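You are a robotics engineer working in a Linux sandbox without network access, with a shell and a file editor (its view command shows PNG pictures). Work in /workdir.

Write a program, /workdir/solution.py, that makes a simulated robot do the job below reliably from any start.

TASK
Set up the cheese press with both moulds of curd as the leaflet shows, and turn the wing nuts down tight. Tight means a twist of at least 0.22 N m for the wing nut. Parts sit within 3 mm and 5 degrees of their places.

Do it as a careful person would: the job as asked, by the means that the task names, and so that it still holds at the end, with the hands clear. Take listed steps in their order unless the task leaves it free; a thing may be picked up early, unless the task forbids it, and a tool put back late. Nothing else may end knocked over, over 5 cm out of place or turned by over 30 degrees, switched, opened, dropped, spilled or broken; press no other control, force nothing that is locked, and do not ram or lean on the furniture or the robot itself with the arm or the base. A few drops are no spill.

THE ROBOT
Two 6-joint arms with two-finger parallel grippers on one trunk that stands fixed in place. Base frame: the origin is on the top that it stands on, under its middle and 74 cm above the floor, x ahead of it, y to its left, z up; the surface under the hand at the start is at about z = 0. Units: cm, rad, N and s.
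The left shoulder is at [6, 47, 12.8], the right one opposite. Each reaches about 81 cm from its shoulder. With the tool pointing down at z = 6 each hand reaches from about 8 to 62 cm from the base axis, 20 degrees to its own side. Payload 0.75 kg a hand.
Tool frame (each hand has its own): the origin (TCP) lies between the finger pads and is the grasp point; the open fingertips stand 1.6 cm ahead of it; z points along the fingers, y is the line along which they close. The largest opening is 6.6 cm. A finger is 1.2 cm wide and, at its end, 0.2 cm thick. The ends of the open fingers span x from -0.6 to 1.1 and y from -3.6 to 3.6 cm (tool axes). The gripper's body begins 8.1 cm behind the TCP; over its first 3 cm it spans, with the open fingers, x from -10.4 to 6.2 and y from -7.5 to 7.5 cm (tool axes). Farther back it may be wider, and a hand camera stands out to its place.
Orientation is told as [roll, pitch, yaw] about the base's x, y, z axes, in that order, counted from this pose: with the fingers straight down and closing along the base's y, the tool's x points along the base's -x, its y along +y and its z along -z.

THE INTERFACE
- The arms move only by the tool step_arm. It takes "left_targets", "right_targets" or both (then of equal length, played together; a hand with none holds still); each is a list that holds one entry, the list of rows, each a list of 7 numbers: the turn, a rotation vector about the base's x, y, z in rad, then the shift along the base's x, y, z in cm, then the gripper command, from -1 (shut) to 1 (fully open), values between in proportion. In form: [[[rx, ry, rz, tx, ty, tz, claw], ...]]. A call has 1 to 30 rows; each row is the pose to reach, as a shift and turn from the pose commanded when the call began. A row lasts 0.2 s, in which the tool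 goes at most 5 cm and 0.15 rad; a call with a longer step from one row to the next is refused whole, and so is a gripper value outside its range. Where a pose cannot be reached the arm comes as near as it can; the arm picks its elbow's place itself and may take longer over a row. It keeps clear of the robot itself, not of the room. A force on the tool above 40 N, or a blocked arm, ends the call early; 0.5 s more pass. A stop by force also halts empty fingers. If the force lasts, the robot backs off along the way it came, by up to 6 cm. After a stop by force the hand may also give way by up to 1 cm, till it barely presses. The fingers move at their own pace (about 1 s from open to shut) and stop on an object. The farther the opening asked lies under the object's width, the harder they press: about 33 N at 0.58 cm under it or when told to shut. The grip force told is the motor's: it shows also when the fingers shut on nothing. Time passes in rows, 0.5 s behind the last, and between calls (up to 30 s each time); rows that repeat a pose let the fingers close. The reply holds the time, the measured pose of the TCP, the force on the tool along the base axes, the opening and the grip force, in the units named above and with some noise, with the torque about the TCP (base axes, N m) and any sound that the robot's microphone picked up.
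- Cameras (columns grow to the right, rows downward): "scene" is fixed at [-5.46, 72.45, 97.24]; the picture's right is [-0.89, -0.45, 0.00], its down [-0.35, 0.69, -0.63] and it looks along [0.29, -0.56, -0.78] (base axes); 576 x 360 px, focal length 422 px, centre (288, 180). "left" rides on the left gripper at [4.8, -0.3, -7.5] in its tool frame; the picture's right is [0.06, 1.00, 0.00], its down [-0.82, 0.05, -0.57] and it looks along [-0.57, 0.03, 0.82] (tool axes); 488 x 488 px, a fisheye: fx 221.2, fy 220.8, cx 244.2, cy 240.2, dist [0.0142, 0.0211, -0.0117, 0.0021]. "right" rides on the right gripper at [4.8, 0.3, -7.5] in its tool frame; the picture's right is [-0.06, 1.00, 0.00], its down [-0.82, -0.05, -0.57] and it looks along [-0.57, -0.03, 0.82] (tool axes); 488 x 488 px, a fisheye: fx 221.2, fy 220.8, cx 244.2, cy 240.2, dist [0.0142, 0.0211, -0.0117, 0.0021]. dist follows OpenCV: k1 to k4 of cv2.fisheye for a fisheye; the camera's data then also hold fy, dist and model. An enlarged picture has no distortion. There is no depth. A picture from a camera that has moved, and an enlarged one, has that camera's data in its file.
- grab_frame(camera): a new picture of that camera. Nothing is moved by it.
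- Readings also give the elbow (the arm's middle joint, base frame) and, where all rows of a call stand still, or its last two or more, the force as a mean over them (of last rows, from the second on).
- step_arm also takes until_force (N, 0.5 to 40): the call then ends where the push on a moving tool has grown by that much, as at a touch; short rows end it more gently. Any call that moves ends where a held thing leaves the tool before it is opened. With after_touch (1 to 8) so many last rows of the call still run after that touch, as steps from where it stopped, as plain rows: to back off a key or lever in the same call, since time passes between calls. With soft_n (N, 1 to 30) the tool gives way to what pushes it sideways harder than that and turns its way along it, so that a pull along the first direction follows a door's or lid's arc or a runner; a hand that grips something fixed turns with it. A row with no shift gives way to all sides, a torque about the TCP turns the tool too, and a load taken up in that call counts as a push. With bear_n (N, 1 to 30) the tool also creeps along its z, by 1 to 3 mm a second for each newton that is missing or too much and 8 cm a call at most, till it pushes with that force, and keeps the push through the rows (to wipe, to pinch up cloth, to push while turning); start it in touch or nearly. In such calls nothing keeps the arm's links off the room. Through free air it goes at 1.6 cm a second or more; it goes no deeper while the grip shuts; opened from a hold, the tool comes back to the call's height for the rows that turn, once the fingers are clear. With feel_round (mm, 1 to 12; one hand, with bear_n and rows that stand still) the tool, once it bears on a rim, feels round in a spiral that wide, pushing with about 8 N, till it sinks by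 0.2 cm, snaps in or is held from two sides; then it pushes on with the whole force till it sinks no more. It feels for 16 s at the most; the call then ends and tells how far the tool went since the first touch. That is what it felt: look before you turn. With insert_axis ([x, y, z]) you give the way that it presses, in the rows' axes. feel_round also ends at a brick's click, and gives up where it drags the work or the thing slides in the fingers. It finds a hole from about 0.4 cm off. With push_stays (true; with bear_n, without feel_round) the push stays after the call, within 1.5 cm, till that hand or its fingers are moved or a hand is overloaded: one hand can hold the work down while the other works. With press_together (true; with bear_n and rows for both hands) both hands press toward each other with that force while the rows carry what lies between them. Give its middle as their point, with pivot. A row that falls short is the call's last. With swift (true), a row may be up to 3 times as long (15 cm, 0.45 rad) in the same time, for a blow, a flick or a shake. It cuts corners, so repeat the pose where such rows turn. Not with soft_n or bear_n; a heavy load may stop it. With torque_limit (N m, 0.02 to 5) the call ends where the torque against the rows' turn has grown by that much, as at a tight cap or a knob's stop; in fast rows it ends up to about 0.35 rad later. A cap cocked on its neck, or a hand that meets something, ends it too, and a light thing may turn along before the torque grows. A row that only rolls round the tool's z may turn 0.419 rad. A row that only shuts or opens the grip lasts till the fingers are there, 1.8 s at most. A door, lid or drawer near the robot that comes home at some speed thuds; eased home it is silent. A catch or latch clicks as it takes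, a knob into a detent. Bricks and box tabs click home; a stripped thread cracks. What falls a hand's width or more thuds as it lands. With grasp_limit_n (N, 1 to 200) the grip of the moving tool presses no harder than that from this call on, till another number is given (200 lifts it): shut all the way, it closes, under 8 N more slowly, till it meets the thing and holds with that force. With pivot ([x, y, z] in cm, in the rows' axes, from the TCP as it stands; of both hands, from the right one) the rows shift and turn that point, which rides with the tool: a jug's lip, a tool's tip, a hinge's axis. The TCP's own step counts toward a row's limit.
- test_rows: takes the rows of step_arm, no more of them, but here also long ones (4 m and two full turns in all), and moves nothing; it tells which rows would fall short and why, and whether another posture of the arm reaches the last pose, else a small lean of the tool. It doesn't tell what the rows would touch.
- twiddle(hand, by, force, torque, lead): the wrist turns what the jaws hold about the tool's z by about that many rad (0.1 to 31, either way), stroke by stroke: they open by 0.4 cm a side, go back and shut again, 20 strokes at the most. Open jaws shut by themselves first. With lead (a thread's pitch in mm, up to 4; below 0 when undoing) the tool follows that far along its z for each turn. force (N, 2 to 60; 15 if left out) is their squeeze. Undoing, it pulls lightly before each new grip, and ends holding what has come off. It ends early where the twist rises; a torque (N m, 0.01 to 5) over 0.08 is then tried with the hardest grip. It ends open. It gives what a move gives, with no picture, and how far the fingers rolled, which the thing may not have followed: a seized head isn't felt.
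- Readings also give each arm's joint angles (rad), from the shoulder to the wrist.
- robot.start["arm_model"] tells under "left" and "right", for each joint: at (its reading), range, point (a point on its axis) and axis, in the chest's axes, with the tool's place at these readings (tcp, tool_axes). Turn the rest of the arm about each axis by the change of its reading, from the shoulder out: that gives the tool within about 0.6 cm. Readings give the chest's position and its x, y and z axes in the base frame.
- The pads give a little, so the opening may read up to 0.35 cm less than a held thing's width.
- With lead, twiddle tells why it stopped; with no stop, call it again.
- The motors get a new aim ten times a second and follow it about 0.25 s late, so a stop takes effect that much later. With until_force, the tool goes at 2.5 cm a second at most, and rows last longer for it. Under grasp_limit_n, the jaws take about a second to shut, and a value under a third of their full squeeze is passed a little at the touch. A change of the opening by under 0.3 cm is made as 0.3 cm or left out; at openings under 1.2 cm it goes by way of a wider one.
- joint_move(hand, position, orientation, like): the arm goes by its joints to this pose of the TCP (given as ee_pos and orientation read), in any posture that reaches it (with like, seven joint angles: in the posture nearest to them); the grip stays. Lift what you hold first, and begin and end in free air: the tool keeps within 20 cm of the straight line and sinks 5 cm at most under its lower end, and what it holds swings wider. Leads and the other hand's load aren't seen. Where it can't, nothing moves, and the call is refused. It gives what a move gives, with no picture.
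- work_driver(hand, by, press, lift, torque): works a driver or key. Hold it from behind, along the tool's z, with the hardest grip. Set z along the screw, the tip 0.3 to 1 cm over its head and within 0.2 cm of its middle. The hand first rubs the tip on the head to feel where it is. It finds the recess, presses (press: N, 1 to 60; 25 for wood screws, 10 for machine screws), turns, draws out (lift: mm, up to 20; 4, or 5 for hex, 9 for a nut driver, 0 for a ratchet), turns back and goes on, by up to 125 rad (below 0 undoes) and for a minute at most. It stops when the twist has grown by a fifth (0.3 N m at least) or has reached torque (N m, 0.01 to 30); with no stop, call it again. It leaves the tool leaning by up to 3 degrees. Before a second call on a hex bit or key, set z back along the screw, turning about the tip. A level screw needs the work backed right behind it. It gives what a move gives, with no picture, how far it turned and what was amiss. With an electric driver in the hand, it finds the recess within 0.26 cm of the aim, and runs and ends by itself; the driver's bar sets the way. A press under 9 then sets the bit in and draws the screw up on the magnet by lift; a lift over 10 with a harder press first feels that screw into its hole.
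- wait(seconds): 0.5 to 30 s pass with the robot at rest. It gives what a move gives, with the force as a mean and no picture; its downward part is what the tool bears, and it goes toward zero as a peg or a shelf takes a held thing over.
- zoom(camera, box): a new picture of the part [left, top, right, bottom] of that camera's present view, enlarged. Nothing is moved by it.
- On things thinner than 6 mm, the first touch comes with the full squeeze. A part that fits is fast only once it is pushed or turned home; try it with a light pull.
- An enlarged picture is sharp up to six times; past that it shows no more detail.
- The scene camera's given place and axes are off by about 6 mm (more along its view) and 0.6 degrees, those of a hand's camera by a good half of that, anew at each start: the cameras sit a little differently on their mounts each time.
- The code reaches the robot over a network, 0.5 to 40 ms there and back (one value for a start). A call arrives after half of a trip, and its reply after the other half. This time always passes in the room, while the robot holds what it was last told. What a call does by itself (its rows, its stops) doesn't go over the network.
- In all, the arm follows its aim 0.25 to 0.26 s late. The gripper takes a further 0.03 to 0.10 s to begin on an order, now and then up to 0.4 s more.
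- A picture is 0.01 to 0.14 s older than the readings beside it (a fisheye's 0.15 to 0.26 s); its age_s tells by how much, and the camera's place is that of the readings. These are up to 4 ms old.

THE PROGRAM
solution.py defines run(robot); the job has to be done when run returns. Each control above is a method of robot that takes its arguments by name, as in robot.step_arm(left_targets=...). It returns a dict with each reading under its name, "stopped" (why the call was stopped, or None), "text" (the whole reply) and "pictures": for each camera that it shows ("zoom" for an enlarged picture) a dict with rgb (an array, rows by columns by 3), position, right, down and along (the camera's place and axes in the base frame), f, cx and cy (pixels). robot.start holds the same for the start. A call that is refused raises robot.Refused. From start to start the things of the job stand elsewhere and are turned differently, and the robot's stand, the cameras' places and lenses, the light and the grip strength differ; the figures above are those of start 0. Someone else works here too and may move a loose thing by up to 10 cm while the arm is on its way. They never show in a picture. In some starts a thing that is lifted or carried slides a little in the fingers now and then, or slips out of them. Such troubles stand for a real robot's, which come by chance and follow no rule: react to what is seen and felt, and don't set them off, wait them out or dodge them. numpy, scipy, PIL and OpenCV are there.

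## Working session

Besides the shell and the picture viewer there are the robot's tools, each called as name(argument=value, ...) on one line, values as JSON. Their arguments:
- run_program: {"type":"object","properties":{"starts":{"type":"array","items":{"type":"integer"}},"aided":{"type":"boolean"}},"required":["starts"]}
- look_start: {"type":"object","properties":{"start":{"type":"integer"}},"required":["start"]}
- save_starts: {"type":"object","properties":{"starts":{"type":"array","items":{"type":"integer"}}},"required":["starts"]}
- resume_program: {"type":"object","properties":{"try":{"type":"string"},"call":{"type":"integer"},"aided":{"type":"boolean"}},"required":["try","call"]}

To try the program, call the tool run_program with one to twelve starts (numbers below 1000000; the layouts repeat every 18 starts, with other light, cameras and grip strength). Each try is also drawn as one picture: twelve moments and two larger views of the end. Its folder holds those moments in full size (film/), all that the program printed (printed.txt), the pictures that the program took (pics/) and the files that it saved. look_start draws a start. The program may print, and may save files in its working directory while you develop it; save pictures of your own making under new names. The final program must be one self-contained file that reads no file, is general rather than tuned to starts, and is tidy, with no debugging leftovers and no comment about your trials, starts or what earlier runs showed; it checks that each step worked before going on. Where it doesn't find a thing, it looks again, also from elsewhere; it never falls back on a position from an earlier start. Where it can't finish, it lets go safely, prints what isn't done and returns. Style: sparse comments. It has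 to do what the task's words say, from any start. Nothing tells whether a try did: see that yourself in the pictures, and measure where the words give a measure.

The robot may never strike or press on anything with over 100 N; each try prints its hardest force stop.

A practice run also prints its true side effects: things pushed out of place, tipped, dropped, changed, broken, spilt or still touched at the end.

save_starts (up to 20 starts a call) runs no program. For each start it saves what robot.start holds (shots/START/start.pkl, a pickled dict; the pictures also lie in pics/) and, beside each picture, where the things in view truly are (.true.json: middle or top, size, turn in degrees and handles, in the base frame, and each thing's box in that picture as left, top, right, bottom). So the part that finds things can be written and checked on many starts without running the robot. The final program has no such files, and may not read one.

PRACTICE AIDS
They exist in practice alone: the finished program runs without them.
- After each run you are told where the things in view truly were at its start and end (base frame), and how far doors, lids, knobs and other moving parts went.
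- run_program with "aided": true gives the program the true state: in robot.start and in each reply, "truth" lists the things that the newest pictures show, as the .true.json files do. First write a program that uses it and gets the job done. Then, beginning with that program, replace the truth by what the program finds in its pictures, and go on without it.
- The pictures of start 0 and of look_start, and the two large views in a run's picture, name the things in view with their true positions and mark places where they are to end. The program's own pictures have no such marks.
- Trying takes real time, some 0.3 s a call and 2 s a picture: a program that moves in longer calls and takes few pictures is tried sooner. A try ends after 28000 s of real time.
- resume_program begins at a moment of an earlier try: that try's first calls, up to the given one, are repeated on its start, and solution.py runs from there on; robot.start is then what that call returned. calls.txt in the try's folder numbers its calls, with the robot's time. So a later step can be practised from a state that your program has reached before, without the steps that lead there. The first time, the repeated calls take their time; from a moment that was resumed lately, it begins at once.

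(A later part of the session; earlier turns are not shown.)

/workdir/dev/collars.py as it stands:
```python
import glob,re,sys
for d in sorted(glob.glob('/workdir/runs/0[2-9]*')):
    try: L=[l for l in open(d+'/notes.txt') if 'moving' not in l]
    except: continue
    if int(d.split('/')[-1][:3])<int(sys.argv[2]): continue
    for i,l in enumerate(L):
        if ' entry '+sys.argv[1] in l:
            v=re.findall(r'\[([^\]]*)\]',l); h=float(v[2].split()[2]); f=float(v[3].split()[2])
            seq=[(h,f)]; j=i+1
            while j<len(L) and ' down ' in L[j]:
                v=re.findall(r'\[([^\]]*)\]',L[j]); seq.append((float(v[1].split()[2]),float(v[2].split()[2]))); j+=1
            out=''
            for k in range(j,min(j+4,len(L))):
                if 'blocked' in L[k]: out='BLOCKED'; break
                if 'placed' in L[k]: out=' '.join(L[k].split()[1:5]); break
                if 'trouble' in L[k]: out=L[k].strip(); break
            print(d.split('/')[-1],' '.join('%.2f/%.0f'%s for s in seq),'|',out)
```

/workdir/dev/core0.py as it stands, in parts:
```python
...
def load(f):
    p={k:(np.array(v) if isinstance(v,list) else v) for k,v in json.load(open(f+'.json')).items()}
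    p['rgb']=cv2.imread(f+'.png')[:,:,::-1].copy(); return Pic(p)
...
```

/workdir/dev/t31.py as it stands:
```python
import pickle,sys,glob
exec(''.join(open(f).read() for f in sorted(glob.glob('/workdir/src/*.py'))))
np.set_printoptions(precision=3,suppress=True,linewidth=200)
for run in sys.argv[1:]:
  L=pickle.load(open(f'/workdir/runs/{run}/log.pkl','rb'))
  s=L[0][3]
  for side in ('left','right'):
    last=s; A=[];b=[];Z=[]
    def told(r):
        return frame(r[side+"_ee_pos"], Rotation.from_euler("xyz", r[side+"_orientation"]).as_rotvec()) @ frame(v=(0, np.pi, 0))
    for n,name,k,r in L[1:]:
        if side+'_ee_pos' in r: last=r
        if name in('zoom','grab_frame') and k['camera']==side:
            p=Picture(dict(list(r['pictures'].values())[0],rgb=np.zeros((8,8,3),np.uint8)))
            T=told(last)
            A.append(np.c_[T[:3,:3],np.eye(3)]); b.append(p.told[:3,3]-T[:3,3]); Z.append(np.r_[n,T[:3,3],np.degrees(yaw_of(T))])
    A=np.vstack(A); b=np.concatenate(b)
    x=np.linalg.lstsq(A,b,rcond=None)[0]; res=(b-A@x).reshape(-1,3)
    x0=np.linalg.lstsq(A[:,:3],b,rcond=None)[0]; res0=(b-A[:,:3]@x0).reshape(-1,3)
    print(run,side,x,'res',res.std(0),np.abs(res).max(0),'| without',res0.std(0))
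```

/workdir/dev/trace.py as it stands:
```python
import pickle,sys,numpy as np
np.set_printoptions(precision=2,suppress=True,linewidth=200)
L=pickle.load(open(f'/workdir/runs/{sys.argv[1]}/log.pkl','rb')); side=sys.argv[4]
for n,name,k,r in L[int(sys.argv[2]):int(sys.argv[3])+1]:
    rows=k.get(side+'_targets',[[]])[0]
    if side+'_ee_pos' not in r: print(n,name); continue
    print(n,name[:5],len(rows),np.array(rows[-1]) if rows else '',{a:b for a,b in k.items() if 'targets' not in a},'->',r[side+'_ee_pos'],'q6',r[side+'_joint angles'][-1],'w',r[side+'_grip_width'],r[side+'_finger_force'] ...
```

run_program(starts=[226,229,230,231,233,234,235,236,237,238,239,240], aided=true)

```text
start 226: the program ran to its end; ended at 1226 s after 731 calls; force stops 0; side effects: none; picture: runs/051_start226/film.png
truly, at the start (base frame, cm): whey pan middle [9.1, 22.4, 1.2], turned -110.0 degrees; press bar middle [38.9, -16.5, 1.0], turned -117.0 degrees; cheese mould middle [23.7, 19.5, 2.6], turned -123.0 degrees; follower middle [27.8, 42.1, 2.0], turned -68.0 degrees; press spring middle [13.9, -23.7, 1.5], turned -51.0 degrees; spring collar middle [25.4, -27.5, 0.5], turned -75.0 degrees; cheese mould middle [30.2, 29.5, 2.6], turned -64.0 degrees; follower middle [16.6, 37.9, 2.0], turned -97.0 degrees; press spring middle [26.0, -19.4, 1.5], turned -88.0 degrees; spring collar middle [18.0, -28.6, 0.5], turned -70.0 degrees; wing nut middle [8.6, -31.9, 1.3], turned -101.0 degrees; wing nut middle [17.8, -39.0, 1.3], turned -115.0 degrees; leaflet middle [50.0, 36.9, 13.3], turned -97.0 degrees; water jug middle [58.0, -50.0, 10.5], turned -75.0 degrees
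truly, at the end (base frame, cm): whey pan middle [20.0, 0.1, 3.0], turned -90.0 degrees; press bar middle [20.0, -0.1, 10.2], turned -90.0 degrees; cheese mould middle [20.0, 4.0, 4.8], turned -5.0 degrees; follower middle [20.0, 4.0, 7.2], turned -99.0 degrees; press spring middle [19.9, -10.9, 12.7], turned -106.0 degrees; spring collar middle [20.0, 10.8, 14.8], turned -139.0 degrees; cheese mould middle [20.0, -3.8, 4.8], turned -85.0 degrees; follower middle [20.0, -3.9, 7.2], turned -113.0 degrees; press spring middle [20.0, 10.7, 12.7], turned -94.0 degrees; spring collar middle [20.0, -10.7, 14.8], turned -61.0 degrees; wing nut middle [20.0, 10.8, 16.5], turned -19.0 degrees; wing nut middle [20.0, -10.8, 16.5], turned 137.0 degrees; leaflet middle [50.0, 36.9, 13.3], turned -97.0 degrees; water jug middle [58.0, -50.0, 10.5], turned -75.0 degrees
The press is set up and both wing nuts are tight.

start 229: the program ran to its end; ended at 1186 s after 702 calls; force stops 0; side effects: none; picture: runs/051_start229/film.png
truly, at the start (base frame, cm): whey pan middle [7.4, 17.6, 1.2], turned -77.0 degrees; press bar middle [36.7, -33.1, 1.0], turned -93.0 degrees; cheese mould middle [27.9, 14.5, 2.6], turned -103.0 degrees; follower middle [26.9, 36.1, 2.0], turned -111.0 degrees; press spring middle [8.4, -21.2, 1.5], turned -62.0 degrees; spring collar middle [16.4, -31.1, 0.5], turned -91.0 degrees; cheese mould middle [30.6, 23.2, 2.6], turned -99.0 degrees; follower middle [13.1, 32.1, 2.0], turned -68.0 degrees; press spring middle [25.4, -25.4, 1.5], turned -116.0 degrees; spring collar middle [26.7, -31.5, 0.5], turned -110.0 degrees; wing nut middle [2.2, -34.6, 1.3], turned -47.0 degrees; wing nut middle [30.7, -42.2, 1.3],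 turned -82.0 degrees; leaflet middle [47.3, 22.6, 13.3], turned -90.0 degrees; water jug middle [58.0, -55.0, 10.5], turned -75.0 degrees
truly, at the end (base frame, cm): whey pan middle [19.9, -4.9, 3.0], turned 90.0 degrees; press bar middle [20.0, -5.0, 10.2], turned -90.0 degrees; cheese mould middle [20.0, -8.8, 4.8], turned -141.0 degrees; follower middle [20.1, -8.8, 7.2], turned 146.0 degrees; press spring middle [20.0, 5.9, 12.7], turned -49.0 degrees; spring collar middle [20.0, -15.8, 14.8], turned -76.0 degrees; cheese mould middle [19.9, -1.1, 4.8], turned 36.0 degrees; follower middle [20.0, -1.1, 7.2], turned 52.0 degrees; press spring middle [19.9, -15.8, 12.7], turned -131.0 degrees; spring collar middle [20.0, 5.8, 14.8], turned -68.0 degrees; wing nut middle [20.0, 5.8, 16.5], turned -12.0 degrees; wing nut middle [20.0, -15.8, 16.5], turned 121.0 degrees; water jug middle [58.0, -55.0, 10.5], turned -75.0 degrees; leaflet middle [47.3, 22.6, 13.3], turned -90.0 degrees
The press is set up and both wing nuts are tight.

start 230: the program ran to its end; ended at 1231 s after 728 calls; force stops 0; side effects: none; picture: runs/051_start230/film.png
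truly, at the start (base frame, cm): whey pan middle [7.1, 21.9, 1.2], turned -89.0 degrees; press bar middle [35.8, -25.9, 1.0], turned -115.0 degrees; cheese mould middle [31.7, 23.8, 2.6], turned -81.0 degrees; follower middle [31.7, 47.5, 2.0], turned -87.0 degrees; press spring middle [9.4, -2.5, 1.5], turned -121.0 degrees; spring collar middle [20.8, -27.2, 0.5], turned -120.0 degrees; cheese mould middle [22.0, 29.5, 2.6], turned -62.0 degrees; follower middle [21.8, 38.3, 2.0], turned -111.0 degrees; press spring middle [14.0, -10.5, 1.5], turned -59.0 degrees; spring collar middle [14.1, -20.3, 0.5], turned -81.0 degrees; wing nut middle [9.2, -30.1, 1.3], turned -111.0 degrees; wing nut middle [18.4, -33.6, 1.3], turned -73.0 degrees; leaflet middle [47.7, 39.3, 13.3], turned -88.0 degrees; water jug middle [63.0, -45.0, 10.5], turned -75.0 degrees
truly, at the end (base frame, cm): whey pan middle [24.9, 5.1, 3.0], turned -90.0 degrees; press bar middle [25.0, 4.9, 10.2], turned -90.0 degrees; cheese mould middle [25.0, 1.2, 4.8], turned -37.0 degrees; follower middle [25.0, 1.1, 7.2], turned 138.0 degrees; press spring middle [24.9, 15.7, 12.7], turned 19.0 degrees; spring collar middle [24.9, 15.8, 14.8], turned 118.0 degrees; cheese mould middle [24.9, 9.0, 4.8], turned 27.0 degrees; follower middle [25.0, 8.9, 7.2], turned -20.0 degrees; press spring middle [25.0, -5.7, 12.7], turned -75.0 degrees; spring collar middle [25.0, -5.7, 14.8], turned -68.0 degrees; wing nut middle [25.0, 15.8, 16.5], turned -163.0 degrees; wing nut middle [25.0, -5.8, 16.5], turned 124.0 degrees; leaflet middle [47.7, 39.3, 13.3], turned -88.0 degrees; water jug middle [63.0, -45.0, 10.5], turned -75.0 degrees
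The press is set up and both wing nuts are tight.

start 231: the program ran to its end; ended at 1188 s after 707 calls; force stops 0; side effects: none; picture: runs/051_start231/film.png
truly, at the start (base frame, cm): whey pan middle [24.9, 38.4, 1.2], turned -87.0 degrees; press bar middle [46.5, -9.2, 1.0], turned -114.0 degrees; cheese mould middle [36.8, 28.5, 2.6], turned -118.0 degrees; follower middle [39.0, 52.6, 2.0], turned -95.0 degrees; press spring middle [18.7, -0.7, 1.5], turned -107.0 degrees; spring collar middle [12.1, -8.2, 0.5], turned -81.0 degrees; cheese mould middle [38.0, 40.7, 2.6], turned -100.0 degrees; follower middle [27.1, 54.7, 2.0], turned -99.0 degrees; press spring middle [32.5, -12.5, 1.5], turned -58.0 degrees; spring collar middle [18.9, -7.8, 0.5], turned -58.0 degrees; wing nut middle [20.2, -30.8, 1.3], turned -67.0 degrees; wing nut middle [25.0, -30.6, 1.3], turned -97.0 degrees; leaflet middle [56.1, 28.1, 13.3], turned -98.0 degrees
truly, at the end (base frame, cm): whey pan middle [30.0, 10.1, 3.0], turned -90.0 degrees; press bar middle [30.0, 10.0, 10.2], turned -90.0 degrees; cheese mould middle [29.9, 6.2, 4.8], turned -72.0 degrees; follower middle [29.8, 6.1, 7.2], turned -156.0 degrees; press spring middle [30.0, 20.7, 12.7], turned -3.0 degrees; spring collar middle [30.0, 20.8, 14.8], turned -111.0 degrees; cheese mould middle [30.0, 13.9, 4.8], turned -48.0 degrees; follower middle [30.0, 13.8, 7.2], turned -162.0 degrees; press spring middle [29.9, -0.9, 12.7], turned -27.0 degrees; spring collar middle [30.0, -0.7, 14.8], turned -93.0 degrees; wing nut middle [30.0, -0.8, 16.5], turned 32.0 degrees; wing nut middle [30.0, 20.8, 16.5], turned 31.0 degrees
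The press is set up and both wing nuts are tight.

start 233: the program ran to its end; ended at 1348 s after 819 calls; force stops 1, the hardest at 40 N; side effects: none; picture: runs/051_start233/film.png
truly, at the start (base frame, cm): whey pan middle [8.4, 22.5, 1.2], turned -89.0 degrees; press bar middle [33.1, -25.0, 1.0], turned -77.0 degrees; cheese mould middle [27.3, 26.1, 2.6], turned -82.0 degrees; follower middle [32.3, 47.3, 2.0], turned -109.0 degrees; press spring middle [21.2, -14.6, 1.5], turned -80.0 degrees; spring collar middle [7.5, -13.0, 0.5], turned -108.0 degrees; cheese mould middle [29.5, 34.0, 2.6], turned -88.0 degrees; follower middle [21.5, 46.8, 2.0], turned -77.0 degrees; press spring middle [35.8, -7.9, 1.5], turned -53.0 degrees; spring collar middle [23.6, -21.5, 0.5], turned -53.0 degrees; wing nut middle [6.5, -26.7, 1.3], turned -55.0 degrees; wing nut middle [17.3, -32.3, 1.3], turned -102.0 degrees; leaflet middle [52.0, 41.6, 13.3], turned -102.0 degrees; water jug middle [63.0, -45.0, 10.5], turned -75.0 degrees
truly, at the end (base frame, cm): whey pan middle [24.9, 5.1, 3.0], turned -90.0 degrees; press bar middle [25.0, 5.0, 10.2], turned -90.0 degrees; cheese mould middle [25.0, 8.9, 4.8], turned 151.0 degrees; follower middle [25.0, 8.8, 7.2], turned -151.0 degrees; press spring middle [25.0, 15.7, 12.7], turned 52.0 degrees; spring collar middle [25.0, 15.9, 14.8], turned -63.0 degrees; cheese mould middle [24.9, 1.1, 4.8], turned -61.0 degrees; follower middle [24.8, 1.1, 7.2], turned 163.0 degrees; press spring middle [25.0, -5.8, 12.7], turned 6.0 degrees; spring collar middle [25.0, -5.8, 14.8], turned 1.0 degrees; wing nut middle [25.0, 15.8, 16.5], turned 15.0 degrees; wing nut middle [25.0, -5.8,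 16.5], turned -122.0 degrees; leaflet middle [52.0, 41.6, 13.3], turned -102.0 degrees
The press is set up and both wing nuts are tight.

start 234: the program ran to its end; ended at 1306 s after 796 calls; force stops 1, the hardest at 40 N; side effects: none; picture: runs/051_start234/film.png
truly, at the start (base frame, cm): whey pan middle [8.5, 16.8, 1.2], turned -119.0 degrees; press bar middle [39.6, -27.9, 1.0], turned -117.0 degrees; cheese mould middle [40.9, 9.5, 2.6], turned -82.0 degrees; follower middle [32.0, 40.7, 2.0], turned -88.0 degrees; press spring middle [15.0, -23.0, 1.5], turned -104.0 degrees; spring collar middle [7.4, -18.5, 0.5], turned -107.0 degrees; cheese mould middle [26.7, 29.3, 2.6], turned -77.0 degrees; follower middle [21.6, 46.3, 2.0], turned -92.0 degrees; press spring middle [24.3, -23.1, 1.5], turned -100.0 degrees; spring collar middle [25.7, -32.0, 0.5], turned -130.0 degrees; wing nut middle [14.4, -35.8, 1.3], turned -85.0 degrees; wing nut middle [20.9, -42.4, 1.3], turned -88.0 degrees; leaflet middle [50.7, 38.3, 13.3], turned -96.0 degrees; water jug middle [63.0, -50.0, 10.5], turned -75.0 degrees
truly, at the end (base frame, cm): whey pan middle [24.9, 0.1, 3.0], turned -90.0 degrees; press bar middle [25.0, 0.0, 10.2], turned -90.0 degrees; cheese mould middle [24.9, 3.9, 4.8], turned 45.0 degrees; follower middle [24.8, -3.9, 7.2], turned -168.0 degrees; press spring middle [24.9, -10.8, 12.7], turned -15.0 degrees; spring collar middle [25.0, 10.8, 14.8], turned -91.0 degrees; cheese mould middle [24.9, -3.9, 4.8], turned -91.0 degrees; follower middle [24.9, 3.9, 7.2], turned -137.0 degrees; press spring middle [25.0, 10.9, 12.7], turned 156.0 degrees; spring collar middle [25.0, -10.8, 14.8], turned -134.0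 degrees; wing nut middle [25.0, 10.8, 16.5], turned 23.0 degrees; wing nut middle [25.0, -10.8, 16.5], turned 109.0 degrees; leaflet middle [50.7, 38.3, 13.3], turned -96.0 degrees
The press is set up and both wing nuts are tight.

start 235: the program ran to its end; ended at 1222 s after 715 calls; force stops 0; side effects: none; picture: runs/051_start235/film.png
truly, at the start (base frame, cm): whey pan middle [21.5, 34.7, 1.2], turned -99.0 degrees; press bar middle [49.8, -10.4, 1.0], turned -114.0 degrees; cheese mould middle [36.6, 30.7, 2.6], turned -59.0 degrees; follower middle [35.8, 48.9, 2.0], turned -103.0 degrees; press spring middle [19.6, -5.5, 1.5], turned -84.0 degrees; spring collar middle [15.6, -14.9, 0.5], turned -77.0 degrees; cheese mould middle [39.7, 40.3, 2.6], turned -62.0 degrees; follower middle [23.6, 49.1, 2.0], turned -98.0 degrees; press spring middle [17.8, 0.7, 1.5], turned -89.0 degrees; spring collar middle [24.7, -18.8, 0.5], turned -103.0 degrees; wing nut middle [14.1, -29.2, 1.3], turned -72.0 degrees; wing nut middle [17.8, -22.3, 1.3], turned -71.0 degrees; leaflet middle [55.8, 48.0, 13.3], turned -92.0 degrees
truly, at the end (base frame, cm): whey pan middle [29.9, 10.1, 3.0], turned 90.0 degrees; press bar middle [30.0, 10.1, 10.2], turned -90.0 degrees; cheese mould middle [29.9, 13.9, 4.8], turned 24.0 degrees; follower middle [30.0, 13.9, 7.2], turned -167.0 degrees; press spring middle [30.0, -0.9, 12.7], turned -57.0 degrees; spring collar middle [30.0, 20.8, 14.7], turned 134.0 degrees; cheese mould middle [29.9, 6.1, 4.8], turned -32.0 degrees; follower middle [30.0, 6.0, 7.2], turned 172.0 degrees; press spring middle [30.0, 20.8, 12.7], turned -72.0 degrees; spring collar middle [30.0, -0.8, 14.8],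 turned -70.0 degrees; wing nut middle [30.0, 20.8, 16.5], turned 11.0 degrees; wing nut middle [30.0, -0.8, 16.5], turned 81.0 degrees; leaflet middle [55.8, 48.0, 13.3], turned -92.0 degrees
The press is set up and both wing nuts are tight.

start 236: the program ran to its end; ended at 1274 s after 769 calls; force stops 0; side effects: none; picture: runs/051_start236/film.png
truly, at the start (base frame, cm): whey pan middle [17.1, 27.6, 1.2], turned -116.0 degrees; press bar middle [39.3, -34.5, 1.0], turned -99.0 degrees; cheese mould middle [44.0, 10.8, 2.6], turned -103.0 degrees; follower middle [45.3, 38.1, 2.0], turned -64.0 degrees; press spring middle [19.0, -12.1, 1.5], turned -76.0 degrees; spring collar middle [20.8, -26.8, 0.5], turned -108.0 degrees; cheese mould middle [45.0, 27.4, 2.6], turned -101.0 degrees; follower middle [36.6, 43.3, 2.0], turned -69.0 degrees; press spring middle [25.9, -17.1, 1.5], turned -70.0 degrees; spring collar middle [26.8, -28.3, 0.5], turned -64.0 degrees; wing nut middle [13.4, -36.3, 1.3], turned -89.0 degrees; wing nut middle [31.0, -39.9, 1.3], turned -69.0 degrees; leaflet middle [62.4, 16.9, 13.3], turned -93.0 degrees; water jug middle [68.0, -50.0, 10.5], turned -75.0 degrees
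truly, at the end (base frame, cm): whey pan middle [29.9, 0.1, 3.0], turned 90.0 degrees; press bar middle [30.0, 0.0, 10.2], turned -90.0 degrees; cheese mould middle [29.9, -3.9, 4.8], turned -123.0 degrees; follower middle [30.0, -3.9, 7.2], turned -83.0 degrees; press spring middle [30.0, 10.7, 12.7], turned -102.0 degrees; spring collar middle [30.0, -10.7, 14.8], turned -48.0 degrees; cheese mould middle [29.9, 3.9, 4.8], turned -38.0 degrees; follower middle [30.0, 3.9, 7.2], turned -100.0 degrees; press spring middle [30.0, -10.7, 12.7], turned -118.0 degrees; spring collar middle [30.1, 10.8, 14.8], turned -36.0 degrees; wing nut middle [30.0, 10.8, 16.5], turned 24.0 degrees; wing nut middle [30.0, -10.8, 16.5], turned 67.0 degrees
The press is set up and both wing nuts are tight.

start 237: the program ran to its end; ended at 1379 s after 807 calls; force stops 0; side effects: none; picture: runs/051_start237/film.png
truly, at the start (base frame, cm): whey pan middle [12.7, 18.2, 1.2], turned -124.0 degrees; press bar middle [36.9, -30.2, 1.0], turned -118.0 degrees; cheese mould middle [34.8, 18.0, 2.6], turned -89.0 degrees; follower middle [26.0, 32.6, 2.0], turned -93.0 degrees; press spring middle [18.6, -24.4, 1.5], turned -95.0 degrees; spring collar middle [19.1, -28.9, 0.5], turned -81.0 degrees; cheese mould middle [26.7, 22.1, 2.6], turned -107.0 degrees; follower middle [34.7, 31.5, 2.0], turned -54.0 degrees; press spring middle [23.5, -22.1, 1.5], turned -70.0 degrees; spring collar middle [23.7, -29.6, 0.5], turned -83.0 degrees; wing nut middle [4.9, -32.8, 1.3], turned -60.0 degrees; wing nut middle [20.6, -41.7, 1.3], turned -66.0 degrees; leaflet middle [54.8, 31.1, 13.3], turned -94.0 degrees; water jug middle [63.0, -50.0, 10.5], turned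 -75.0 degrees
truly, at the end (base frame, cm): whey pan middle [24.9, 0.1, 3.0], turned -90.0 degrees; press bar middle [25.0, 0.0, 10.2], turned -90.0 degrees; cheese mould middle [24.9, 3.9, 4.8], turned 45.0 degrees; follower middle [25.0, 3.9, 7.2], turned -123.0 degrees; press spring middle [25.0, 10.7, 12.7], turned 78.0 degrees; spring collar middle [25.0, -10.7, 14.8], turned 55.0 degrees; cheese mould middle [24.9, -3.9, 4.8], turned -93.0 degrees; follower middle [24.9, -4.0, 7.2], turned -100.0 degrees; press spring middle [25.0, -10.8, 12.7], turned -48.0 degrees; spring collar middle [24.9, 10.8, 14.8], turned 131.0 degrees; wing nut middle [25.0, -10.8, 16.5], turned 122.0 degrees; wing nut middle [25.0, 10.8, 16.5], turned 11.0 degrees; leaflet middle [54.8, 31.1, 13.3], turned -94.0 degrees; water jug middle [63.0, -50.0, 10.5], turned -75.0 degrees
The press is set up and both wing nuts are tight.

start 238: the program ran to its end; ended at 1155 s after 670 calls; force stops 0; side effects: none; picture: runs/051_start238/film.png
truly, at the start (base frame, cm): whey pan middle [21.4, 22.6, 1.2], turned -85.0 degrees; press bar middle [36.4, -33.2, 1.0], turned -79.0 degrees; cheese mould middle [32.2, 16.1, 2.6], turned -91.0 degrees; follower middle [31.9, 33.9, 2.0], turned -83.0 degrees; press spring middle [8.9, -22.1, 1.5], turned -69.0 degrees; spring collar middle [18.2, -32.3, 0.5], turned -71.0 degrees; cheese mould middle [32.0, 25.0, 2.6], turned -90.0 degrees; follower middle [21.8, 39.2, 2.0], turned -93.0 degrees; press spring middle [21.0, -25.2, 1.5], turned -120.0 degrees; spring collar middle [29.1, -31.4, 0.5], turned -79.0 degrees; wing nut middle [9.3, -30.9, 1.3], turned -76.0 degrees; wing nut middle [23.2, -43.4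, 1.3], turned -76.0 degrees; leaflet middle [48.4, 31.5, 13.3], turned -96.0 degrees
truly, at the end (base frame, cm): whey pan middle [24.9, -4.9, 3.0], turned -90.0 degrees; press bar middle [25.0, -5.1, 10.2], turned -90.0 degrees; cheese mould middle [24.9, -8.8, 4.8], turned -120.0 degrees; follower middle [25.0, -8.8, 7.2], turned -154.0 degrees; press spring middle [24.9, -15.8, 12.7], turned -100.0 degrees; spring collar middle [24.9, -15.8, 14.8], turned -59.0 degrees; cheese mould middle [25.0, -1.1, 4.8], turned 29.0 degrees; follower middle [25.0, -1.2, 7.2], turned -106.0 degrees; press spring middle [25.0, 5.8, 12.7], turned -120.0 degrees; spring collar middle [25.0, 5.8, 14.8], turned -34.0 degrees; wing nut middle [25.0, 5.8, 16.5], turned 170.0 degrees; wing nut middle [25.0, -15.8, 16.5], turned 91.0 degrees; leaflet middle [48.4, 31.5, 13.3], turned -96.0 degrees
The press is set up and both wing nuts are tight.

start 239: the program ran to its end; ended at 1445 s after 1065 calls; force stops 0; side effects: none; picture: runs/051_start239/film.png
truly, at the start (base frame, cm): whey pan middle [15.1, 19.6, 1.2], turned -52.0 degrees; press bar middle [41.0, -23.7, 1.0], turned -102.0 degrees; cheese mould middle [36.3, 22.1, 2.6], turned -92.0 degrees; follower middle [35.6, 43.0, 2.0], turned -95.0 degrees; press spring middle [19.6, -24.7, 1.5], turned -122.0 degrees; spring collar middle [26.9, -33.6, 0.5], turned -71.0 degrees; cheese mould middle [33.4, 31.4, 2.6], turned -89.0 degrees; follower middle [27.2, 39.6, 2.0], turned -62.0 degrees; press spring middle [24.4, -23.2, 1.5], turned -72.0 degrees; spring collar middle [30.6, -27.4, 0.5], turned -116.0 degrees; wing nut middle [20.9, -41.8, 1.3], turned -110.0 degrees; wing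 nut middle [34.2, -42.6, 1.3], turned -74.0 degrees; leaflet middle [58.8, 30.2, 13.3], turned -106.0 degrees; water jug middle [68.0, -50.0, 10.5], turned -75.0 degrees
truly, at the end (base frame, cm): whey pan middle [29.9, 0.1, 3.0], turned -90.0 degrees; press bar middle [30.0, 0.0, 10.2], turned -90.0 degrees; cheese mould middle [30.0, -3.8, 4.8], turned -140.0 degrees; follower middle [30.0, -3.9, 7.2], turned 173.0 degrees; press spring middle [30.0, -10.7, 12.7], turned -87.0 degrees; spring collar middle [30.0, -10.8, 14.8], turned -40.0 degrees; cheese mould middle [30.0, 3.9, 4.8], turned 15.0 degrees; follower middle [30.0, 3.9, 7.2], turned -104.0 degrees; press spring middle [30.0, 10.7, 12.7], turned -115.0 degrees; spring collar middle [30.0, 10.8, 14.8], turned -84.0 degrees; wing nut middle [30.0, 10.8, 16.5], turned 18.0 degrees; wing nut middle [30.0, -10.8, 16.5], turned 128.0 degrees
The press is set up and both wing nuts are tight.

start 240: the program ran to its end; ended at 1232 s after 710 calls; force stops 0; side effects: none; picture: runs/051_start240/film.png
truly, at the start (base frame, cm): whey pan middle [16.2, 25.2, 1.2], turned -111.0 degrees; press bar middle [46.3, -26.9, 1.0], turned -111.0 degrees; cheese mould middle [42.9, 15.9, 2.6], turned -99.0 degrees; follower middle [34.7, 38.6, 2.0], turned -80.0 degrees; press spring middle [11.6, -13.0, 1.5], turned -94.0 degrees; spring collar middle [10.7, -23.9, 0.5], turned -77.0 degrees; cheese mould middle [33.9, 24.5, 2.6], turned -84.0 degrees; follower middle [28.6, 47.0, 2.0], turned -114.0 degrees; press spring middle [17.6, -15.0, 1.5], turned -56.0 degrees; spring collar middle [17.7, -29.8, 0.5], turned -116.0 degrees; wing nut middle [18.9, -36.8, 1.3], turned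 -109.0 degrees; wing nut middle [26.1, -41.5, 1.3], turned -87.0 degrees; leaflet middle [63.4, 26.5, 13.3], turned -90.0 degrees; water jug middle [68.0, -50.0, 10.5], turned -75.0 degrees
truly, at the end (base frame, cm): whey pan middle [30.0, 0.1, 3.0], turned -90.0 degrees; press bar middle [30.0, -0.1, 10.2], turned -90.0 degrees; cheese mould middle [30.0, -3.7, 4.8], turned -128.0 degrees; follower middle [30.0, -3.8, 7.2], turned -108.0 degrees; press spring middle [29.9, 10.8, 12.7], turned -93.0 degrees; spring collar middle [30.0, -10.9, 14.8], turned -103.0 degrees; cheese mould middle [30.0, 4.0, 4.8], turned -4.0 degrees; follower middle [30.0, 4.0, 7.2], turned -40.0 degrees; press spring middle [30.0, -10.8, 12.7], turned -153.0 degrees; spring collar middle [30.0, 10.7, 14.8], turned -119.0 degrees; wing nut middle [30.0, 10.8, 16.5], turned -13.0 degrees; wing nut middle [30.0, -10.8, 16.5], turned -3.0 degrees
The press is set up and both wing nuts are tight.
```

```bash
cd /workdir; for d in runs/051_*; do echo "== $d moving: $(grep -c moving $d/notes.txt)"; grep "trouble\|blocked\|force" $d/notes.txt | cut -c1-200; done; cat dev/stops.py; python dev/collars.py 1.82 51
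```

```text
== runs/051_start226 moving: 0
[77] trouble the whey pan is not where it was
== runs/051_start229 moving: 0
[477] trouble the wing nut slipped out of the fingers
== runs/051_start230 moving: 0
[434] blocked 1.93
== runs/051_start231 moving: 0
[451] trouble the collar is not where it was
== runs/051_start233 moving: 0
[88] trouble the whey pan slipped out of the fingers
[197] trouble the left hand was stopped on its way
[342] trouble the right hand was stopped on its way
== runs/051_start234 moving: 4
[327] trouble the right hand was stopped on its way
[561] first -2.24 [0.1  0.04 0.79] [-0.1  1.8 -0.6] [-0.04  0.04 -0.09] stopped in row 3 (right hand): the force on the tool passed its limit at 40 N (the readings are from after the stop); the comman
[565] blocked 2.49
== runs/051_start235 moving: 0
[232] trouble the follower is not where it was
== runs/051_start236 moving: 1
[91] trouble the press was not seen clearly
[209] trouble the left hand was stopped on its way
[468] blocked 2.01
== runs/051_start237 moving: 0
[564] blocked 2.07
[698] trouble the wing nut slipped out of the fingers
== runs/051_start238 moving: 0
== runs/051_start239 moving: 116
[146] blocked 0.38
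[486] trouble the right hand was stopped on its way
== runs/051_start240 moving: 0
[380] trouble the collar is not where it was
import pickle,sys,glob
for f in sorted(glob.glob(f'/workdir/runs/{sys.argv[1]}*/log.pkl')):
    L=pickle.load(open(f,'rb'))
    for n,name,k,r in L[1:]:
        s=r.get('stopped')
        if s and 'torque' not in s: print(f.split('/')[3],n,name,s[:90],[r.get(x+'_ee_pos') for x in ('left','right') if x+'_targets' in k],[r.get(x+'_wrist_force') for x in ('left','right') if x+'_targets' in k])
051_start226 1.37/-0 0.96/2 0.42/1 0.06/6 | placed collar 0.92 52
051_start226 1.94/3 1.39/1 0.80/1 0.11/2 0.06/11 | placed collar 0.94 54
051_start229 1.47/0 1.01/2 0.35/1 -0.03/1 | placed collar 0.91 53
051_start229 1.77/1 1.26/0 0.73/2 0.53/2 0.08/1 | placed collar 0.93 56
051_start230 1.92/9 | BLOCKED
051_start230 1.61/1 0.93/2 0.11/2 0.05/10 | placed collar 0.98 54
051_start230 1.80/3 1.30/1 0.47/1 0.00/1 | placed collar 0.89 55
051_start231 1.51/2 1.04/1 0.37/2 0.03/7 | placed collar 0.89 54
051_start231 1.59/2 1.11/1 0.35/0 0.02/3 | placed collar 0.95 56
051_start233 1.74/-2 1.34/0 0.85/1 0.29/1 0.09/8 | placed collar 0.83 52
051_start233 1.77/6 1.26/0 0.42/1 -0.01/6 | placed collar 0.86 56
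051_start234 1.47/0 0.98/1 0.43/1 0.09/1 | placed collar 0.96 54
051_start234 1.86/6 1.05/1 0.10/5 | placed collar 0.88 56
051_start235 1.91/7 1.12/1 0.21/2 0.10/8 0.09/13 | placed collar 0.95 56
051_start235 1.61/1 1.02/0 0.30/2 0.07/10 | placed collar 0.91 53
051_start236 2.01/3 2.01/9 | BLOCKED
051_start236 1.94/5 1.40/2 0.83/2 0.17/7 0.18/12 | placed collar 0.95 55
051_start236 1.46/-1 1.09/0 0.43/1 0.08/5 | placed collar 0.87 53
051_start237 1.45/1 1.08/1 0.48/0 0.18/2 0.09/7 | placed collar 0.96 54
051_start237 1.54/-0 1.23/1 0.64/1 0.27/1 0.13/9 0.12/12 | placed collar 0.83 53
051_start238 1.51/1 1.19/1 0.48/2 0.09/1 | placed collar 0.94 54
051_start238 1.89/3 1.05/-2 0.69/-1 0.35/1 0.02/2 | placed collar 0.93 56
051_start239 1.62/1 1.04/1 0.30/2 0.12/7 0.12/9 | placed collar 0.93 56
051_start239 2.02/-1 1.70/1 1.36/2 0.98/2 0.51/2 0.07/2 | placed collar 0.85 55
051_start240 1.52/0 1.00/2 0.46/2 0.07/1 | placed collar 0.85 55
051_start240 1.58/0 1.21/1 0.48/1 -0.01/4 | placed collar 0.87 54
```

```bash
cd /workdir && python - <<'EOF'
import pickle
for r in ('051_start233','051_start234'):
    L=pickle.load(open(f'runs/{r}/log.pkl','rb'))
    for n,name,k,x in L:
        s=x.get('stopped')
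        if s and 'orque' not in s: print(r,n,name,s[:160])
EOF
```

```text
051_start233 89 step_arm stopped in row 1 (left hand): the held thing left the tool; the commanded pose is now the measured one
051_start233 197 step_arm stopped in row 19 (left hand): the held thing left the tool; the commanded pose is now the measured one
051_start233 342 step_arm stopped in row 6 (right hand): the held thing left the tool; the commanded pose is now the measured one
051_start233 588 step_arm stopped in row 3 (right hand): the force on the tool passed its limit at 40 N (the readings are from after the stop); the commanded pose is now the measured one
051_start234 327 step_arm stopped in row 4 (right hand): the held thing left the tool; the commanded pose is now the measured one
051_start234 561 step_arm stopped in row 3 (right hand): the force on the tool passed its limit at 40 N (the readings are from after the stop); the commanded pose is now the measured one
```

```bash
cd /workdir && sed -n '/^\[57[0-9]\]/,/^\[60[0-9]\]/p' runs/051_start233/notes.txt | cut -c1-220 | head -50; python dev/trace.py 051_start233 580 594 right | cut -c1-250; echo; sed -n '/^\[54[5-9]\]/,/^\[58[0-9]\]/p' runs/051_start234/notes.txt | cut -c1-260 | head -40; python dev/trace.py 051_start234 555 566 right | cut -c1-250; grep moving runs/051_start239/notes.txt | head -8; grep moving runs/051_start234/notes.txt
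```

```text
[571] hold wing nut 4.28 0.71 79 [ 0.24  0.69 -0.51] [ 0.06 -0.04 -0.01]
[574] hold wing nut 4.28 0.81 79 [-0.14 -0.85 -0.16] [-0.    0.   -0.01]
[575] seat press 0.90 94 [-0.06  0.04 -0.01]
[576]  close 0.89 28 [ 0.   -0.06 -0.04]
[578]   settle 4.43 [-0.02  0.01  0.01 -0.04  0.   -0.78] [ 0.    0.    0.    0.    3.77 -8.68]
[579]   settle 5.21 [-0.01  0.01  0.01 -0.01  0.16 -0.77] [ 0.    0.    0.    3.22 -2.98 -7.71]
[580]   settle 5.55 [-0.01  0.01  0.    0.    0.17 -0.79] [ 0.    0.    0.    3.1  -3.42  0.  ]
[581]   settle 4.65 [-0.02  0.   -0.    0.11  0.01 -0.8 ] [ 0.    0.    0.   -4.07  0.    2.71]
[582]   settle 5.84 [-0.02  0.   -0.    0.09 -0.02 -0.82] [ 0.    0.    0.   -4.01  2.5   2.04]
[583]   settle 9.22 [-0.02  0.01 -0.   -0.06 -0.02 -0.84] [0.   0.   0.   1.98 5.61 0.  ]
[584]   settle 17.43 [-0.01  0.   -0.    0.17  0.2  -0.86] [ 0.    0.    0.   -3.16 -7.56  0.  ]
[585]   settle 5.14 [-0.02  0.01  0.    0.07 -0.02 -0.86] [ 0.    0.    0.   -3.08  3.21  0.  ]
[587]   sink [-0.01 -0.18  1.23] [-1.1 -2.7 -1.1] [0. 0. 0. 0. 0. 0.] [24.9, -6.0, 17.7] -75 1
[588]   sink [-0.1   0.1   0.99] [ 0.8 -0.2 -1. ] [0. 0. 0. 0. 0. 0.] [25.0, -5.8, 17.3] -64 4
[589]   sink [-0.08  0.12  0.97] [0.4 0.2 3.3] [0.   7.79 0.   0.   0.   0.  ] [25.0, -5.7, 17.3] -64 4
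[590]   sink [-0.08  0.12  0.97] [-1.4 -2.   1.9] [ 0.   15.46  0.    0.    0.    0.  ] [25.0, -5.7, 17.3] -64 4
[592] first 2.77 [-0.04 -0.05  0.79] [ 0.8 -2.3  7.6] [-0.06  0.1   0.08]  [25.0, -5.8, 17.2] 3 0
[595] pull 0.08 [  2.    5.4 -15.6] 4.26 [25.0, -5.8, 17.2] 4 0
[601] grip [-0.02  0.05 -0.08] [ 0.18 -0.13  0.06]
580 step_ 2 [ 0.01  0.    0.01 -0.02  0.19  0.02 -1.  ] {} -> [24.25, -5.96, 19.36] q6 -2.377 w 4.28 32.7 [0.1, 0.2, -0.9] 
581 step_ 2 [ 0.    0.   -0.   -0.03  0.09  0.01 -1.  ] {} -> [24.16, -5.82, 19.38] q6 -2.379 w 4.28 32.7 [0.6, 0.5, 0.2] 
582 step_ 2 [-0.   -0.   -0.01  0.07 -0.03 -0.   -1.  ] {} -> [24.17, -5.8, 19.4] q6 -2.379 w 4.28 32.5 [0.2, 0.8, -0.5] 
583 step_ 2 [-0.01 -0.   -0.    0.03 -0.12 -0.01 -1.  ] {} -> [24.31, -5.79, 19.41] q6 -2.377 w 4.28 33.3 [1.1, 2.1, 0.1] 
584 step_ 2 [-0.    0.01  0.   -0.13 -0.06 -0.   -1.  ] {} -> [24.1, -5.99, 19.43] q6 -2.377 w 4.28 32.9 [-0.3, 0.9, -0.7] 
585 step_ 2 [ 0.01 -0.01 -0.    0.14  0.1   0.01 -1.  ] {} -> [24.19, -5.8, 19.44] q6 -2.377 w 4.28 32.9 [1.9, 3.0, 0.8] 
586 step_ 2 [-0.01 -0.    0.    0.02 -0.11 -0.01 -1.  ] {} -> [24.15, -5.99, 19.45] q6 -2.377 w 4.28 33.4 [-0.7, -0.5, -1.4] 
587 step_ 3 [-0.02  0.01  0.    0.09  0.18 -1.22 -1.  ] {} -> [24.25, -5.95, 18.98] q6 -2.377 w 4.28 32.6 [-1.1, -2.7, -1.1] 
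588 step_ 3 [-0.01  0.    0.    0.03  0.06 -0.48 -1.  ] {} -> [24.16, -5.67, 18.73] q6 -2.368 w 4.28 33.3 [0.8, -0.2, -1.0] stopped row 3  the force on the 
589 step_ 3 [-0.01  0.    0.    0.02  0.04 -0.35 -1.  ] {} -> [24.18, -5.65, 18.72] q6 -2.37 w 4.28 33.1 [0.4, 0.2, 3.3] 
590 step_ 3 [-0.01  0.   -0.    0.02  0.04 -0.35 -1.  ] {} -> [24.18, -5.65, 18.72] q6 -2.37 w 4.28 33.3 [-1.4, -2.0, 1.9] 
591 step_ 30 [ 0.1  -0.06  2.37 -0.   -0.    0.   -1.  ] {'torque_limit': 0.15} -> [24.71, -5.74, 18.59] q6 1.525 w 4.26 32.8 [1.9, -0.9, 8.0] 
592 step_ 11 [-0.06  0.03 -1.26  0.    0.    0.   -1.  ] {'torque_limit': 0.15} -> [24.46, -5.84, 18.55] q6 2.772 w 4.26 31.5 [0.8, -2.3, 7.6] 
593 step_ 2 [ 0.01  0.02  0.01  0.31 -0.17  1.29 -1.  ] {} -> [24.48, -5.83, 18.62] q6 2.766 w 4.26 32.1 [-0.4, -0.4, -11.2] 
594 step_ 3 [ 0.02 -0.01 -0.   -0.07 -0.14  1.03 -1.  ] {} -> [24.48, -5.84, 18.66] q6 2.763 w 4.26 32.1 [0.4, 2.2, -19.0] 

[545] hold wing nut 4.29 0.77 80 [-0.12  1.09 -0.31] [ 0.05  0.02 -0.07]
[546] seat press 0.93 113 [-0.03  0.03  0.01]
[547]  close 0.96 26 [-0.   -0.03  0.01]
[549]   settle 13.00 [-0.02  0.01  0.   -0.01 -0.08 -0.8 ] [0.   0.   0.   0.   6.79 0.  ]
[550]   settle 6.55 [-0.01  0.01  0.    0.13  0.12 -0.79] [ 0.    0.    0.   -2.2  -4.15  0.  ]
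[551]   settle 4.16 [-0.01  0.02  0.    0.07 -0.   -0.8 ] [ 0.    0.    0.   -2.08  2.17  0.  ]
[552]   settle 3.66 [-0.01  0.02  0.    0.08  0.01 -0.78] [ 0.    0.    0.   -2.27  0.    0.  ]
[553]   settle 6.23 [-0.01  0.02  0.    0.07  0.15 -0.78] [ 0.    0.    0.    0.   -4.06  0.  ]
[554]   settle 7.50 [-0.01  0.02  0.   -0.05  0.08 -0.73] [0.   0.   0.   4.49 0.   0.  ]
[555]   settle 5.50 [-0.01  0.02  0.    0.12  0.11 -0.77] [ 0.    0.    0.    0.   -3.21  0.  ]
[556]   settle 6.20 [-0.01  0.02  0.    0.13  0.11 -0.78] [-6.47  0.    0.    9.21 -3.45 -6.53]
[558]   sink [-0.11  0.24  1.24] [-1.   0.5 -0.4] [ 0.    0.22  0.   -1.51  4.59  0.  ] [24.8, -10.6, 17.7] 106 1
[559]   sink [-0.13  0.15  0.99] [-1.5 -1.2  3.1] [ 0.    4.9   0.   -1.51  4.59  0.  ] [24.8, -10.7, 17.4] 106 0
[560]   sink [-0.13  0.15  1.  ] [-1.8 -3.   6.9] [ 0.   11.67  0.   -1.51  4.59  0.  ] [24.8, -10.7, 17.4] 106 0
[561] first -2.24 [0.1  0.04 0.79] [-0.1  1.8 -0.6] [-0.04  0.04 -0.09] stopped in row 3 (right hand): the force on the tool passed its limit at 40 N (the readings are from after the stop); the commanded pose is now the measured one [25.0, -10.8, 17.2] 96 0
[564] pull 1.48 [ 0.3  0.5 -2.1] 4.29 [25.0, -11.1, 18.9] 96 2
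[565] blocked 2.49
[567] moving [ 0.11  0.02 -0.01]
[569] hold wing nut 4.29 0.82 80 [-0.39 -0.09  2.18] [-0.01  0.01 -0.04]
[571] moving [ 0.11  0.03 -0.03]
[573] hold wing nut 4.29 0.80 80 [-0.01  0.04  0.07] [-0.    0.    0.01]
[574] seat press 0.93 122 [-0.01 -0.03 -0.02]
[575] moving [ 0.11  0.04 -0.03]
[577]  close 0.92 37 [-0.03  0.02  0.02]
[579]   settle 14.60 [-0.02  0.02 -0.   -0.01 -0.06 -1.  ] [0.   0.   0.   0.   7.16 3.67]
[580]   settle 6.81 [-0.01  0.01 -0.    0.13  0.15 -1.03] [ 0.    0.    0.   -1.86 -4.17  3.45]
555 step_ 2 [ 0.    0.   -0.   -0.08  0.04  0.   -1.  ] {} -> [25.12, -11.63, 19.02] q6 -2.367 w 4.29 32.7 [-0.5, -0.3, -0.8] 
556 step_ 2 [ 0.   -0.   -0.    0.03  0.06  0.   -1.  ] {} -> [25.11, -11.63, 19.03] q6 -2.367 w 4.29 32.7 [-0.1, 0.0, 0.2] 
557 step_ 2 [ 0.01  0.01 -0.    0.17 -0.01  0.01 -1.  ] {} -> [25.12, -11.44, 19.02] q6 -2.367 w 4.29 32.9 [0.8, 2.2, -0.4] 
558 step_ 3 [-0.02  0.01  0.    0.09  0.16 -1.1  -1.  ] {} -> [25.14, -11.3, 18.67] q6 -2.37 w 4.29 32.7 [-1.0, 0.5, -0.4] 
559 step_ 3 [-0.01  0.    0.    0.03  0.05 -0.34 -1.  ] {} -> [25.13, -11.38, 18.43] q6 -2.37 w 4.29 32.4 [-1.5, -1.2, 3.1] 
560 step_ 3 [-0.01  0.    0.    0.02  0.04 -0.34 -1.  ] {} -> [25.13, -11.38, 18.44] q6 -2.368 w 4.29 33.0 [-1.8, -3.0, 6.9] 
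561 step_ 30 [ 0.09  0.02  2.37  0.01 -0.01 -0.   -1.  ] {'torque_limit': 0.15} -> [25.35, -11.48, 18.24] q6 -2.238 w 4.29 32.9 [-0.1, 1.8, -0.6] stopped row 3  the force on the 
562 step_ 2 [ 0.02 -0.01  0.    0.06  0.1   0.68 -1.  ] {} -> [25.34, -11.51, 18.4] q6 -2.241 w 4.29 33.0 [1.2, 1.6, -0.3] 
563 step_ 3 [ 0.02 -0.01 -0.   -0.07 -0.13  0.94 -1.  ] {} -> [25.32, -11.65, 19.2] q6 -2.241 w 4.29 32.5 [0.9, 1.1, -1.4] 
564 step_ 3 [ 0.01 -0.01  0.   -0.06 -0.11  0.68 -1.  ] {} -> [25.3, -11.78, 19.85] q6 -2.243 w 4.29 32.6 [0.3, 0.5, -2.1] 
565 step_ 2 [-0.01  0.    0.    0.09 -0.05 -0.16 -1.  ] {} -> [25.32, -11.73, 19.9] q6 -2.243 w 4.29 33.2 [0.0, 0.3, -0.7] 
566 step_ 2 [ 0.01 -0.    0.01 -0.04  0.15  1.19 -1.  ] {} -> [25.32, -11.72, 20.91] q6 -2.243 w 4.29 33.5 [0.2, -0.5, -2.1] 
[31] moving [-0.07 -0.24 -0.01]
[33] moving [-0.08 -0.24  0.  ]
[37] moving [-0.32 -0.22 -0.  ]
[39] moving [-0.32 -0.22  0.  ]
[45] moving [-0.09 -0.1  -0.04]
[47] moving [-0.09 -0.1  -0.04]
[51] moving [-0.15 -0.27 -0.01]
[53] moving [-0.15 -0.28 -0.01]
[14] moving [ 0.1  -0.04 -0.04]
[567] moving [ 0.11  0.02 -0.01]
[571] moving [ 0.11  0.03 -0.03]
[575] moving [ 0.11  0.04 -0.03]
```

```bash
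cd /workdir && python dev/t31.py $(cd runs; ls -d 051_*) ; grep moving runs/051_start239/notes.txt | awk 'NR%6==0'
```

```text
051_start226 left [ 4.793 -0.285 -7.487 -0.047 -0.039 -0.049] res [0.015 0.013 0.018] [0.04  0.032 0.046] | without [0.024 0.028 0.018]
051_start226 right [ 4.792  0.289 -7.453  0.06  -0.022  0.005] res [0.015 0.014 0.014] [0.041 0.04  0.039] | without [0.023 0.029 0.015]
051_start229 left [ 4.797 -0.286 -7.486 -0.007 -0.052 -0.046] res [0.013 0.015 0.013] [0.035 0.035 0.034] | without [0.022 0.02  0.014]
051_start229 right [ 4.797  0.29  -7.437  0.052  0.02   0.022] res [0.018 0.016 0.013] [0.033 0.044 0.043] | without [0.024 0.028 0.014]
051_start230 left [ 4.796 -0.29  -7.491  0.055  0.035 -0.055] res [0.015 0.018 0.016] [0.035 0.046 0.073] | without [0.022 0.027 0.016]
051_start230 right [ 4.791  0.286 -7.443 -0.06   0.027  0.016] res [0.014 0.014 0.017] [0.033 0.039 0.035] | without [0.026 0.029 0.017]
051_start231 left [ 4.796 -0.292 -7.467  0.009  0.041 -0.017] res [0.019 0.015 0.016] [0.046 0.037 0.046] | without [0.023 0.021 0.016]
051_start231 right [ 4.796  0.283 -7.444 -0.044 -0.016  0.014] res [0.016 0.017 0.011] [0.032 0.038 0.03 ] | without [0.02  0.027 0.011]
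051_start233 left [ 4.799 -0.298 -7.471 -0.006  0.044 -0.022] res [0.017 0.013 0.015] [0.042 0.037 0.037] | without [0.026 0.016 0.015]
051_start233 right [ 4.794  0.29  -7.474 -0.022 -0.039 -0.018] res [0.017 0.014 0.015] [0.035 0.033 0.032] | without [0.026 0.015 0.015]
051_start234 left [ 4.792 -0.281 -7.478  0.024  0.022 -0.028] res [0.014 0.017 0.017] [0.036 0.044 0.051] | without [0.018 0.021 0.017]
051_start234 right [ 4.859  0.284 -7.415 -0.039  0.017  0.003] res [0.014 0.014 0.015] [0.037 0.033 0.042] | without [0.019 0.021 0.015]
051_start235 left [ 4.794 -0.286 -7.484 -0.028 -0.039 -0.039] res [0.016 0.014 0.022] [0.05  0.044 0.089] | without [0.025 0.018 0.022]
051_start235 right [ 4.815  0.28  -7.443  0.056  0.014  0.013] res [0.014 0.016 0.013] [0.036 0.043 0.027] | without [0.022 0.028 0.013]
051_start236 left [ 4.801 -0.28  -7.434 -0.048 -0.027  0.005] res [0.019 0.017 0.021] [0.072 0.04  0.117] | without [0.026 0.027 0.021]
051_start236 right [ 4.797  0.286 -7.443  0.054 -0.029  0.013] res [0.014 0.017 0.017] [0.032 0.056 0.043] | without [0.024 0.029 0.017]
051_start237 left [ 4.797 -0.285 -7.475  0.042 -0.017 -0.027] res [0.015 0.012 0.017] [0.037 0.03  0.065] | without [0.019 0.021 0.018]
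051_start237 right [ 4.803  0.284 -7.487 -0.007  0.053 -0.029] res [0.017 0.017 0.017] [0.037 0.043 0.047] | without [0.024 0.025 0.016]
051_start238 left [ 4.797 -0.28  -7.483 -0.036 -0.014 -0.041] res [0.016 0.015 0.015] [0.04  0.037 0.035] | without [0.02  0.022 0.015]
051_start238 right [ 4.806  0.283 -7.47   0.031 -0.014 -0.012] res [0.015 0.012 0.015] [0.033 0.027 0.051] | without [0.015 0.022 0.015]
051_start239 left [ 4.595 -0.274 -7.176 -0.039 -0.045 -0.027] res [0.016 0.021 0.016] [0.053 0.059 0.042] | without [0.029 0.027 0.016]
051_start239 right [ 4.794  0.287 -7.474  0.061 -0.006 -0.014] res [0.013 0.017 0.015] [0.03  0.034 0.035] | without [0.018 0.033 0.014]
051_start240 left [ 4.8   -0.29  -7.438  0.053  0.029  0.001] res [0.011 0.015 0.016] [0.026 0.04  0.047] | without [0.02  0.027 0.017]
051_start240 right [ 4.797  0.291 -7.406 -0.051  0.037  0.049] res [0.017 0.019 0.017] [0.031 0.051 0.051] | without [0.025 0.031 0.017]
[47] moving [-0.09 -0.1  -0.04]
[65] moving [ 0.2  -0.06  0.24]
[119] moving [-0.13 -0.24 -0.01]
[156] moving [-0.15 -0.31  0.02]
[192] moving [-0.27 -0.24  0.02]
[213] moving [-0.04 -0.22 -0.02]
[241] moving [-0.05  0.1  -0.04]
[268] moving [-0.31 -0.25 -0.01]
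[299] moving [ 0.05 -0.21  0.02]
[317] moving [-0.12 -0.31  0.06]
[350] moving [-0.26 -0.24 -0.01]
[387] moving [-0.01 -0.13  0.  ]
[441] moving [-0.14 -0.31  0.05]
[607] moving [-0.15 -0.28 -0.02]
[632] moving [-0.03 -0.21 -0.  ]
[669] moving [-0.03 -0.21 -0.02]
[762] moving [-0.15 -0.25  0.  ]
[779] moving [-0.09 -0.23 -0.  ]
[978] moving [-0.26  0.12 -0.03]
```

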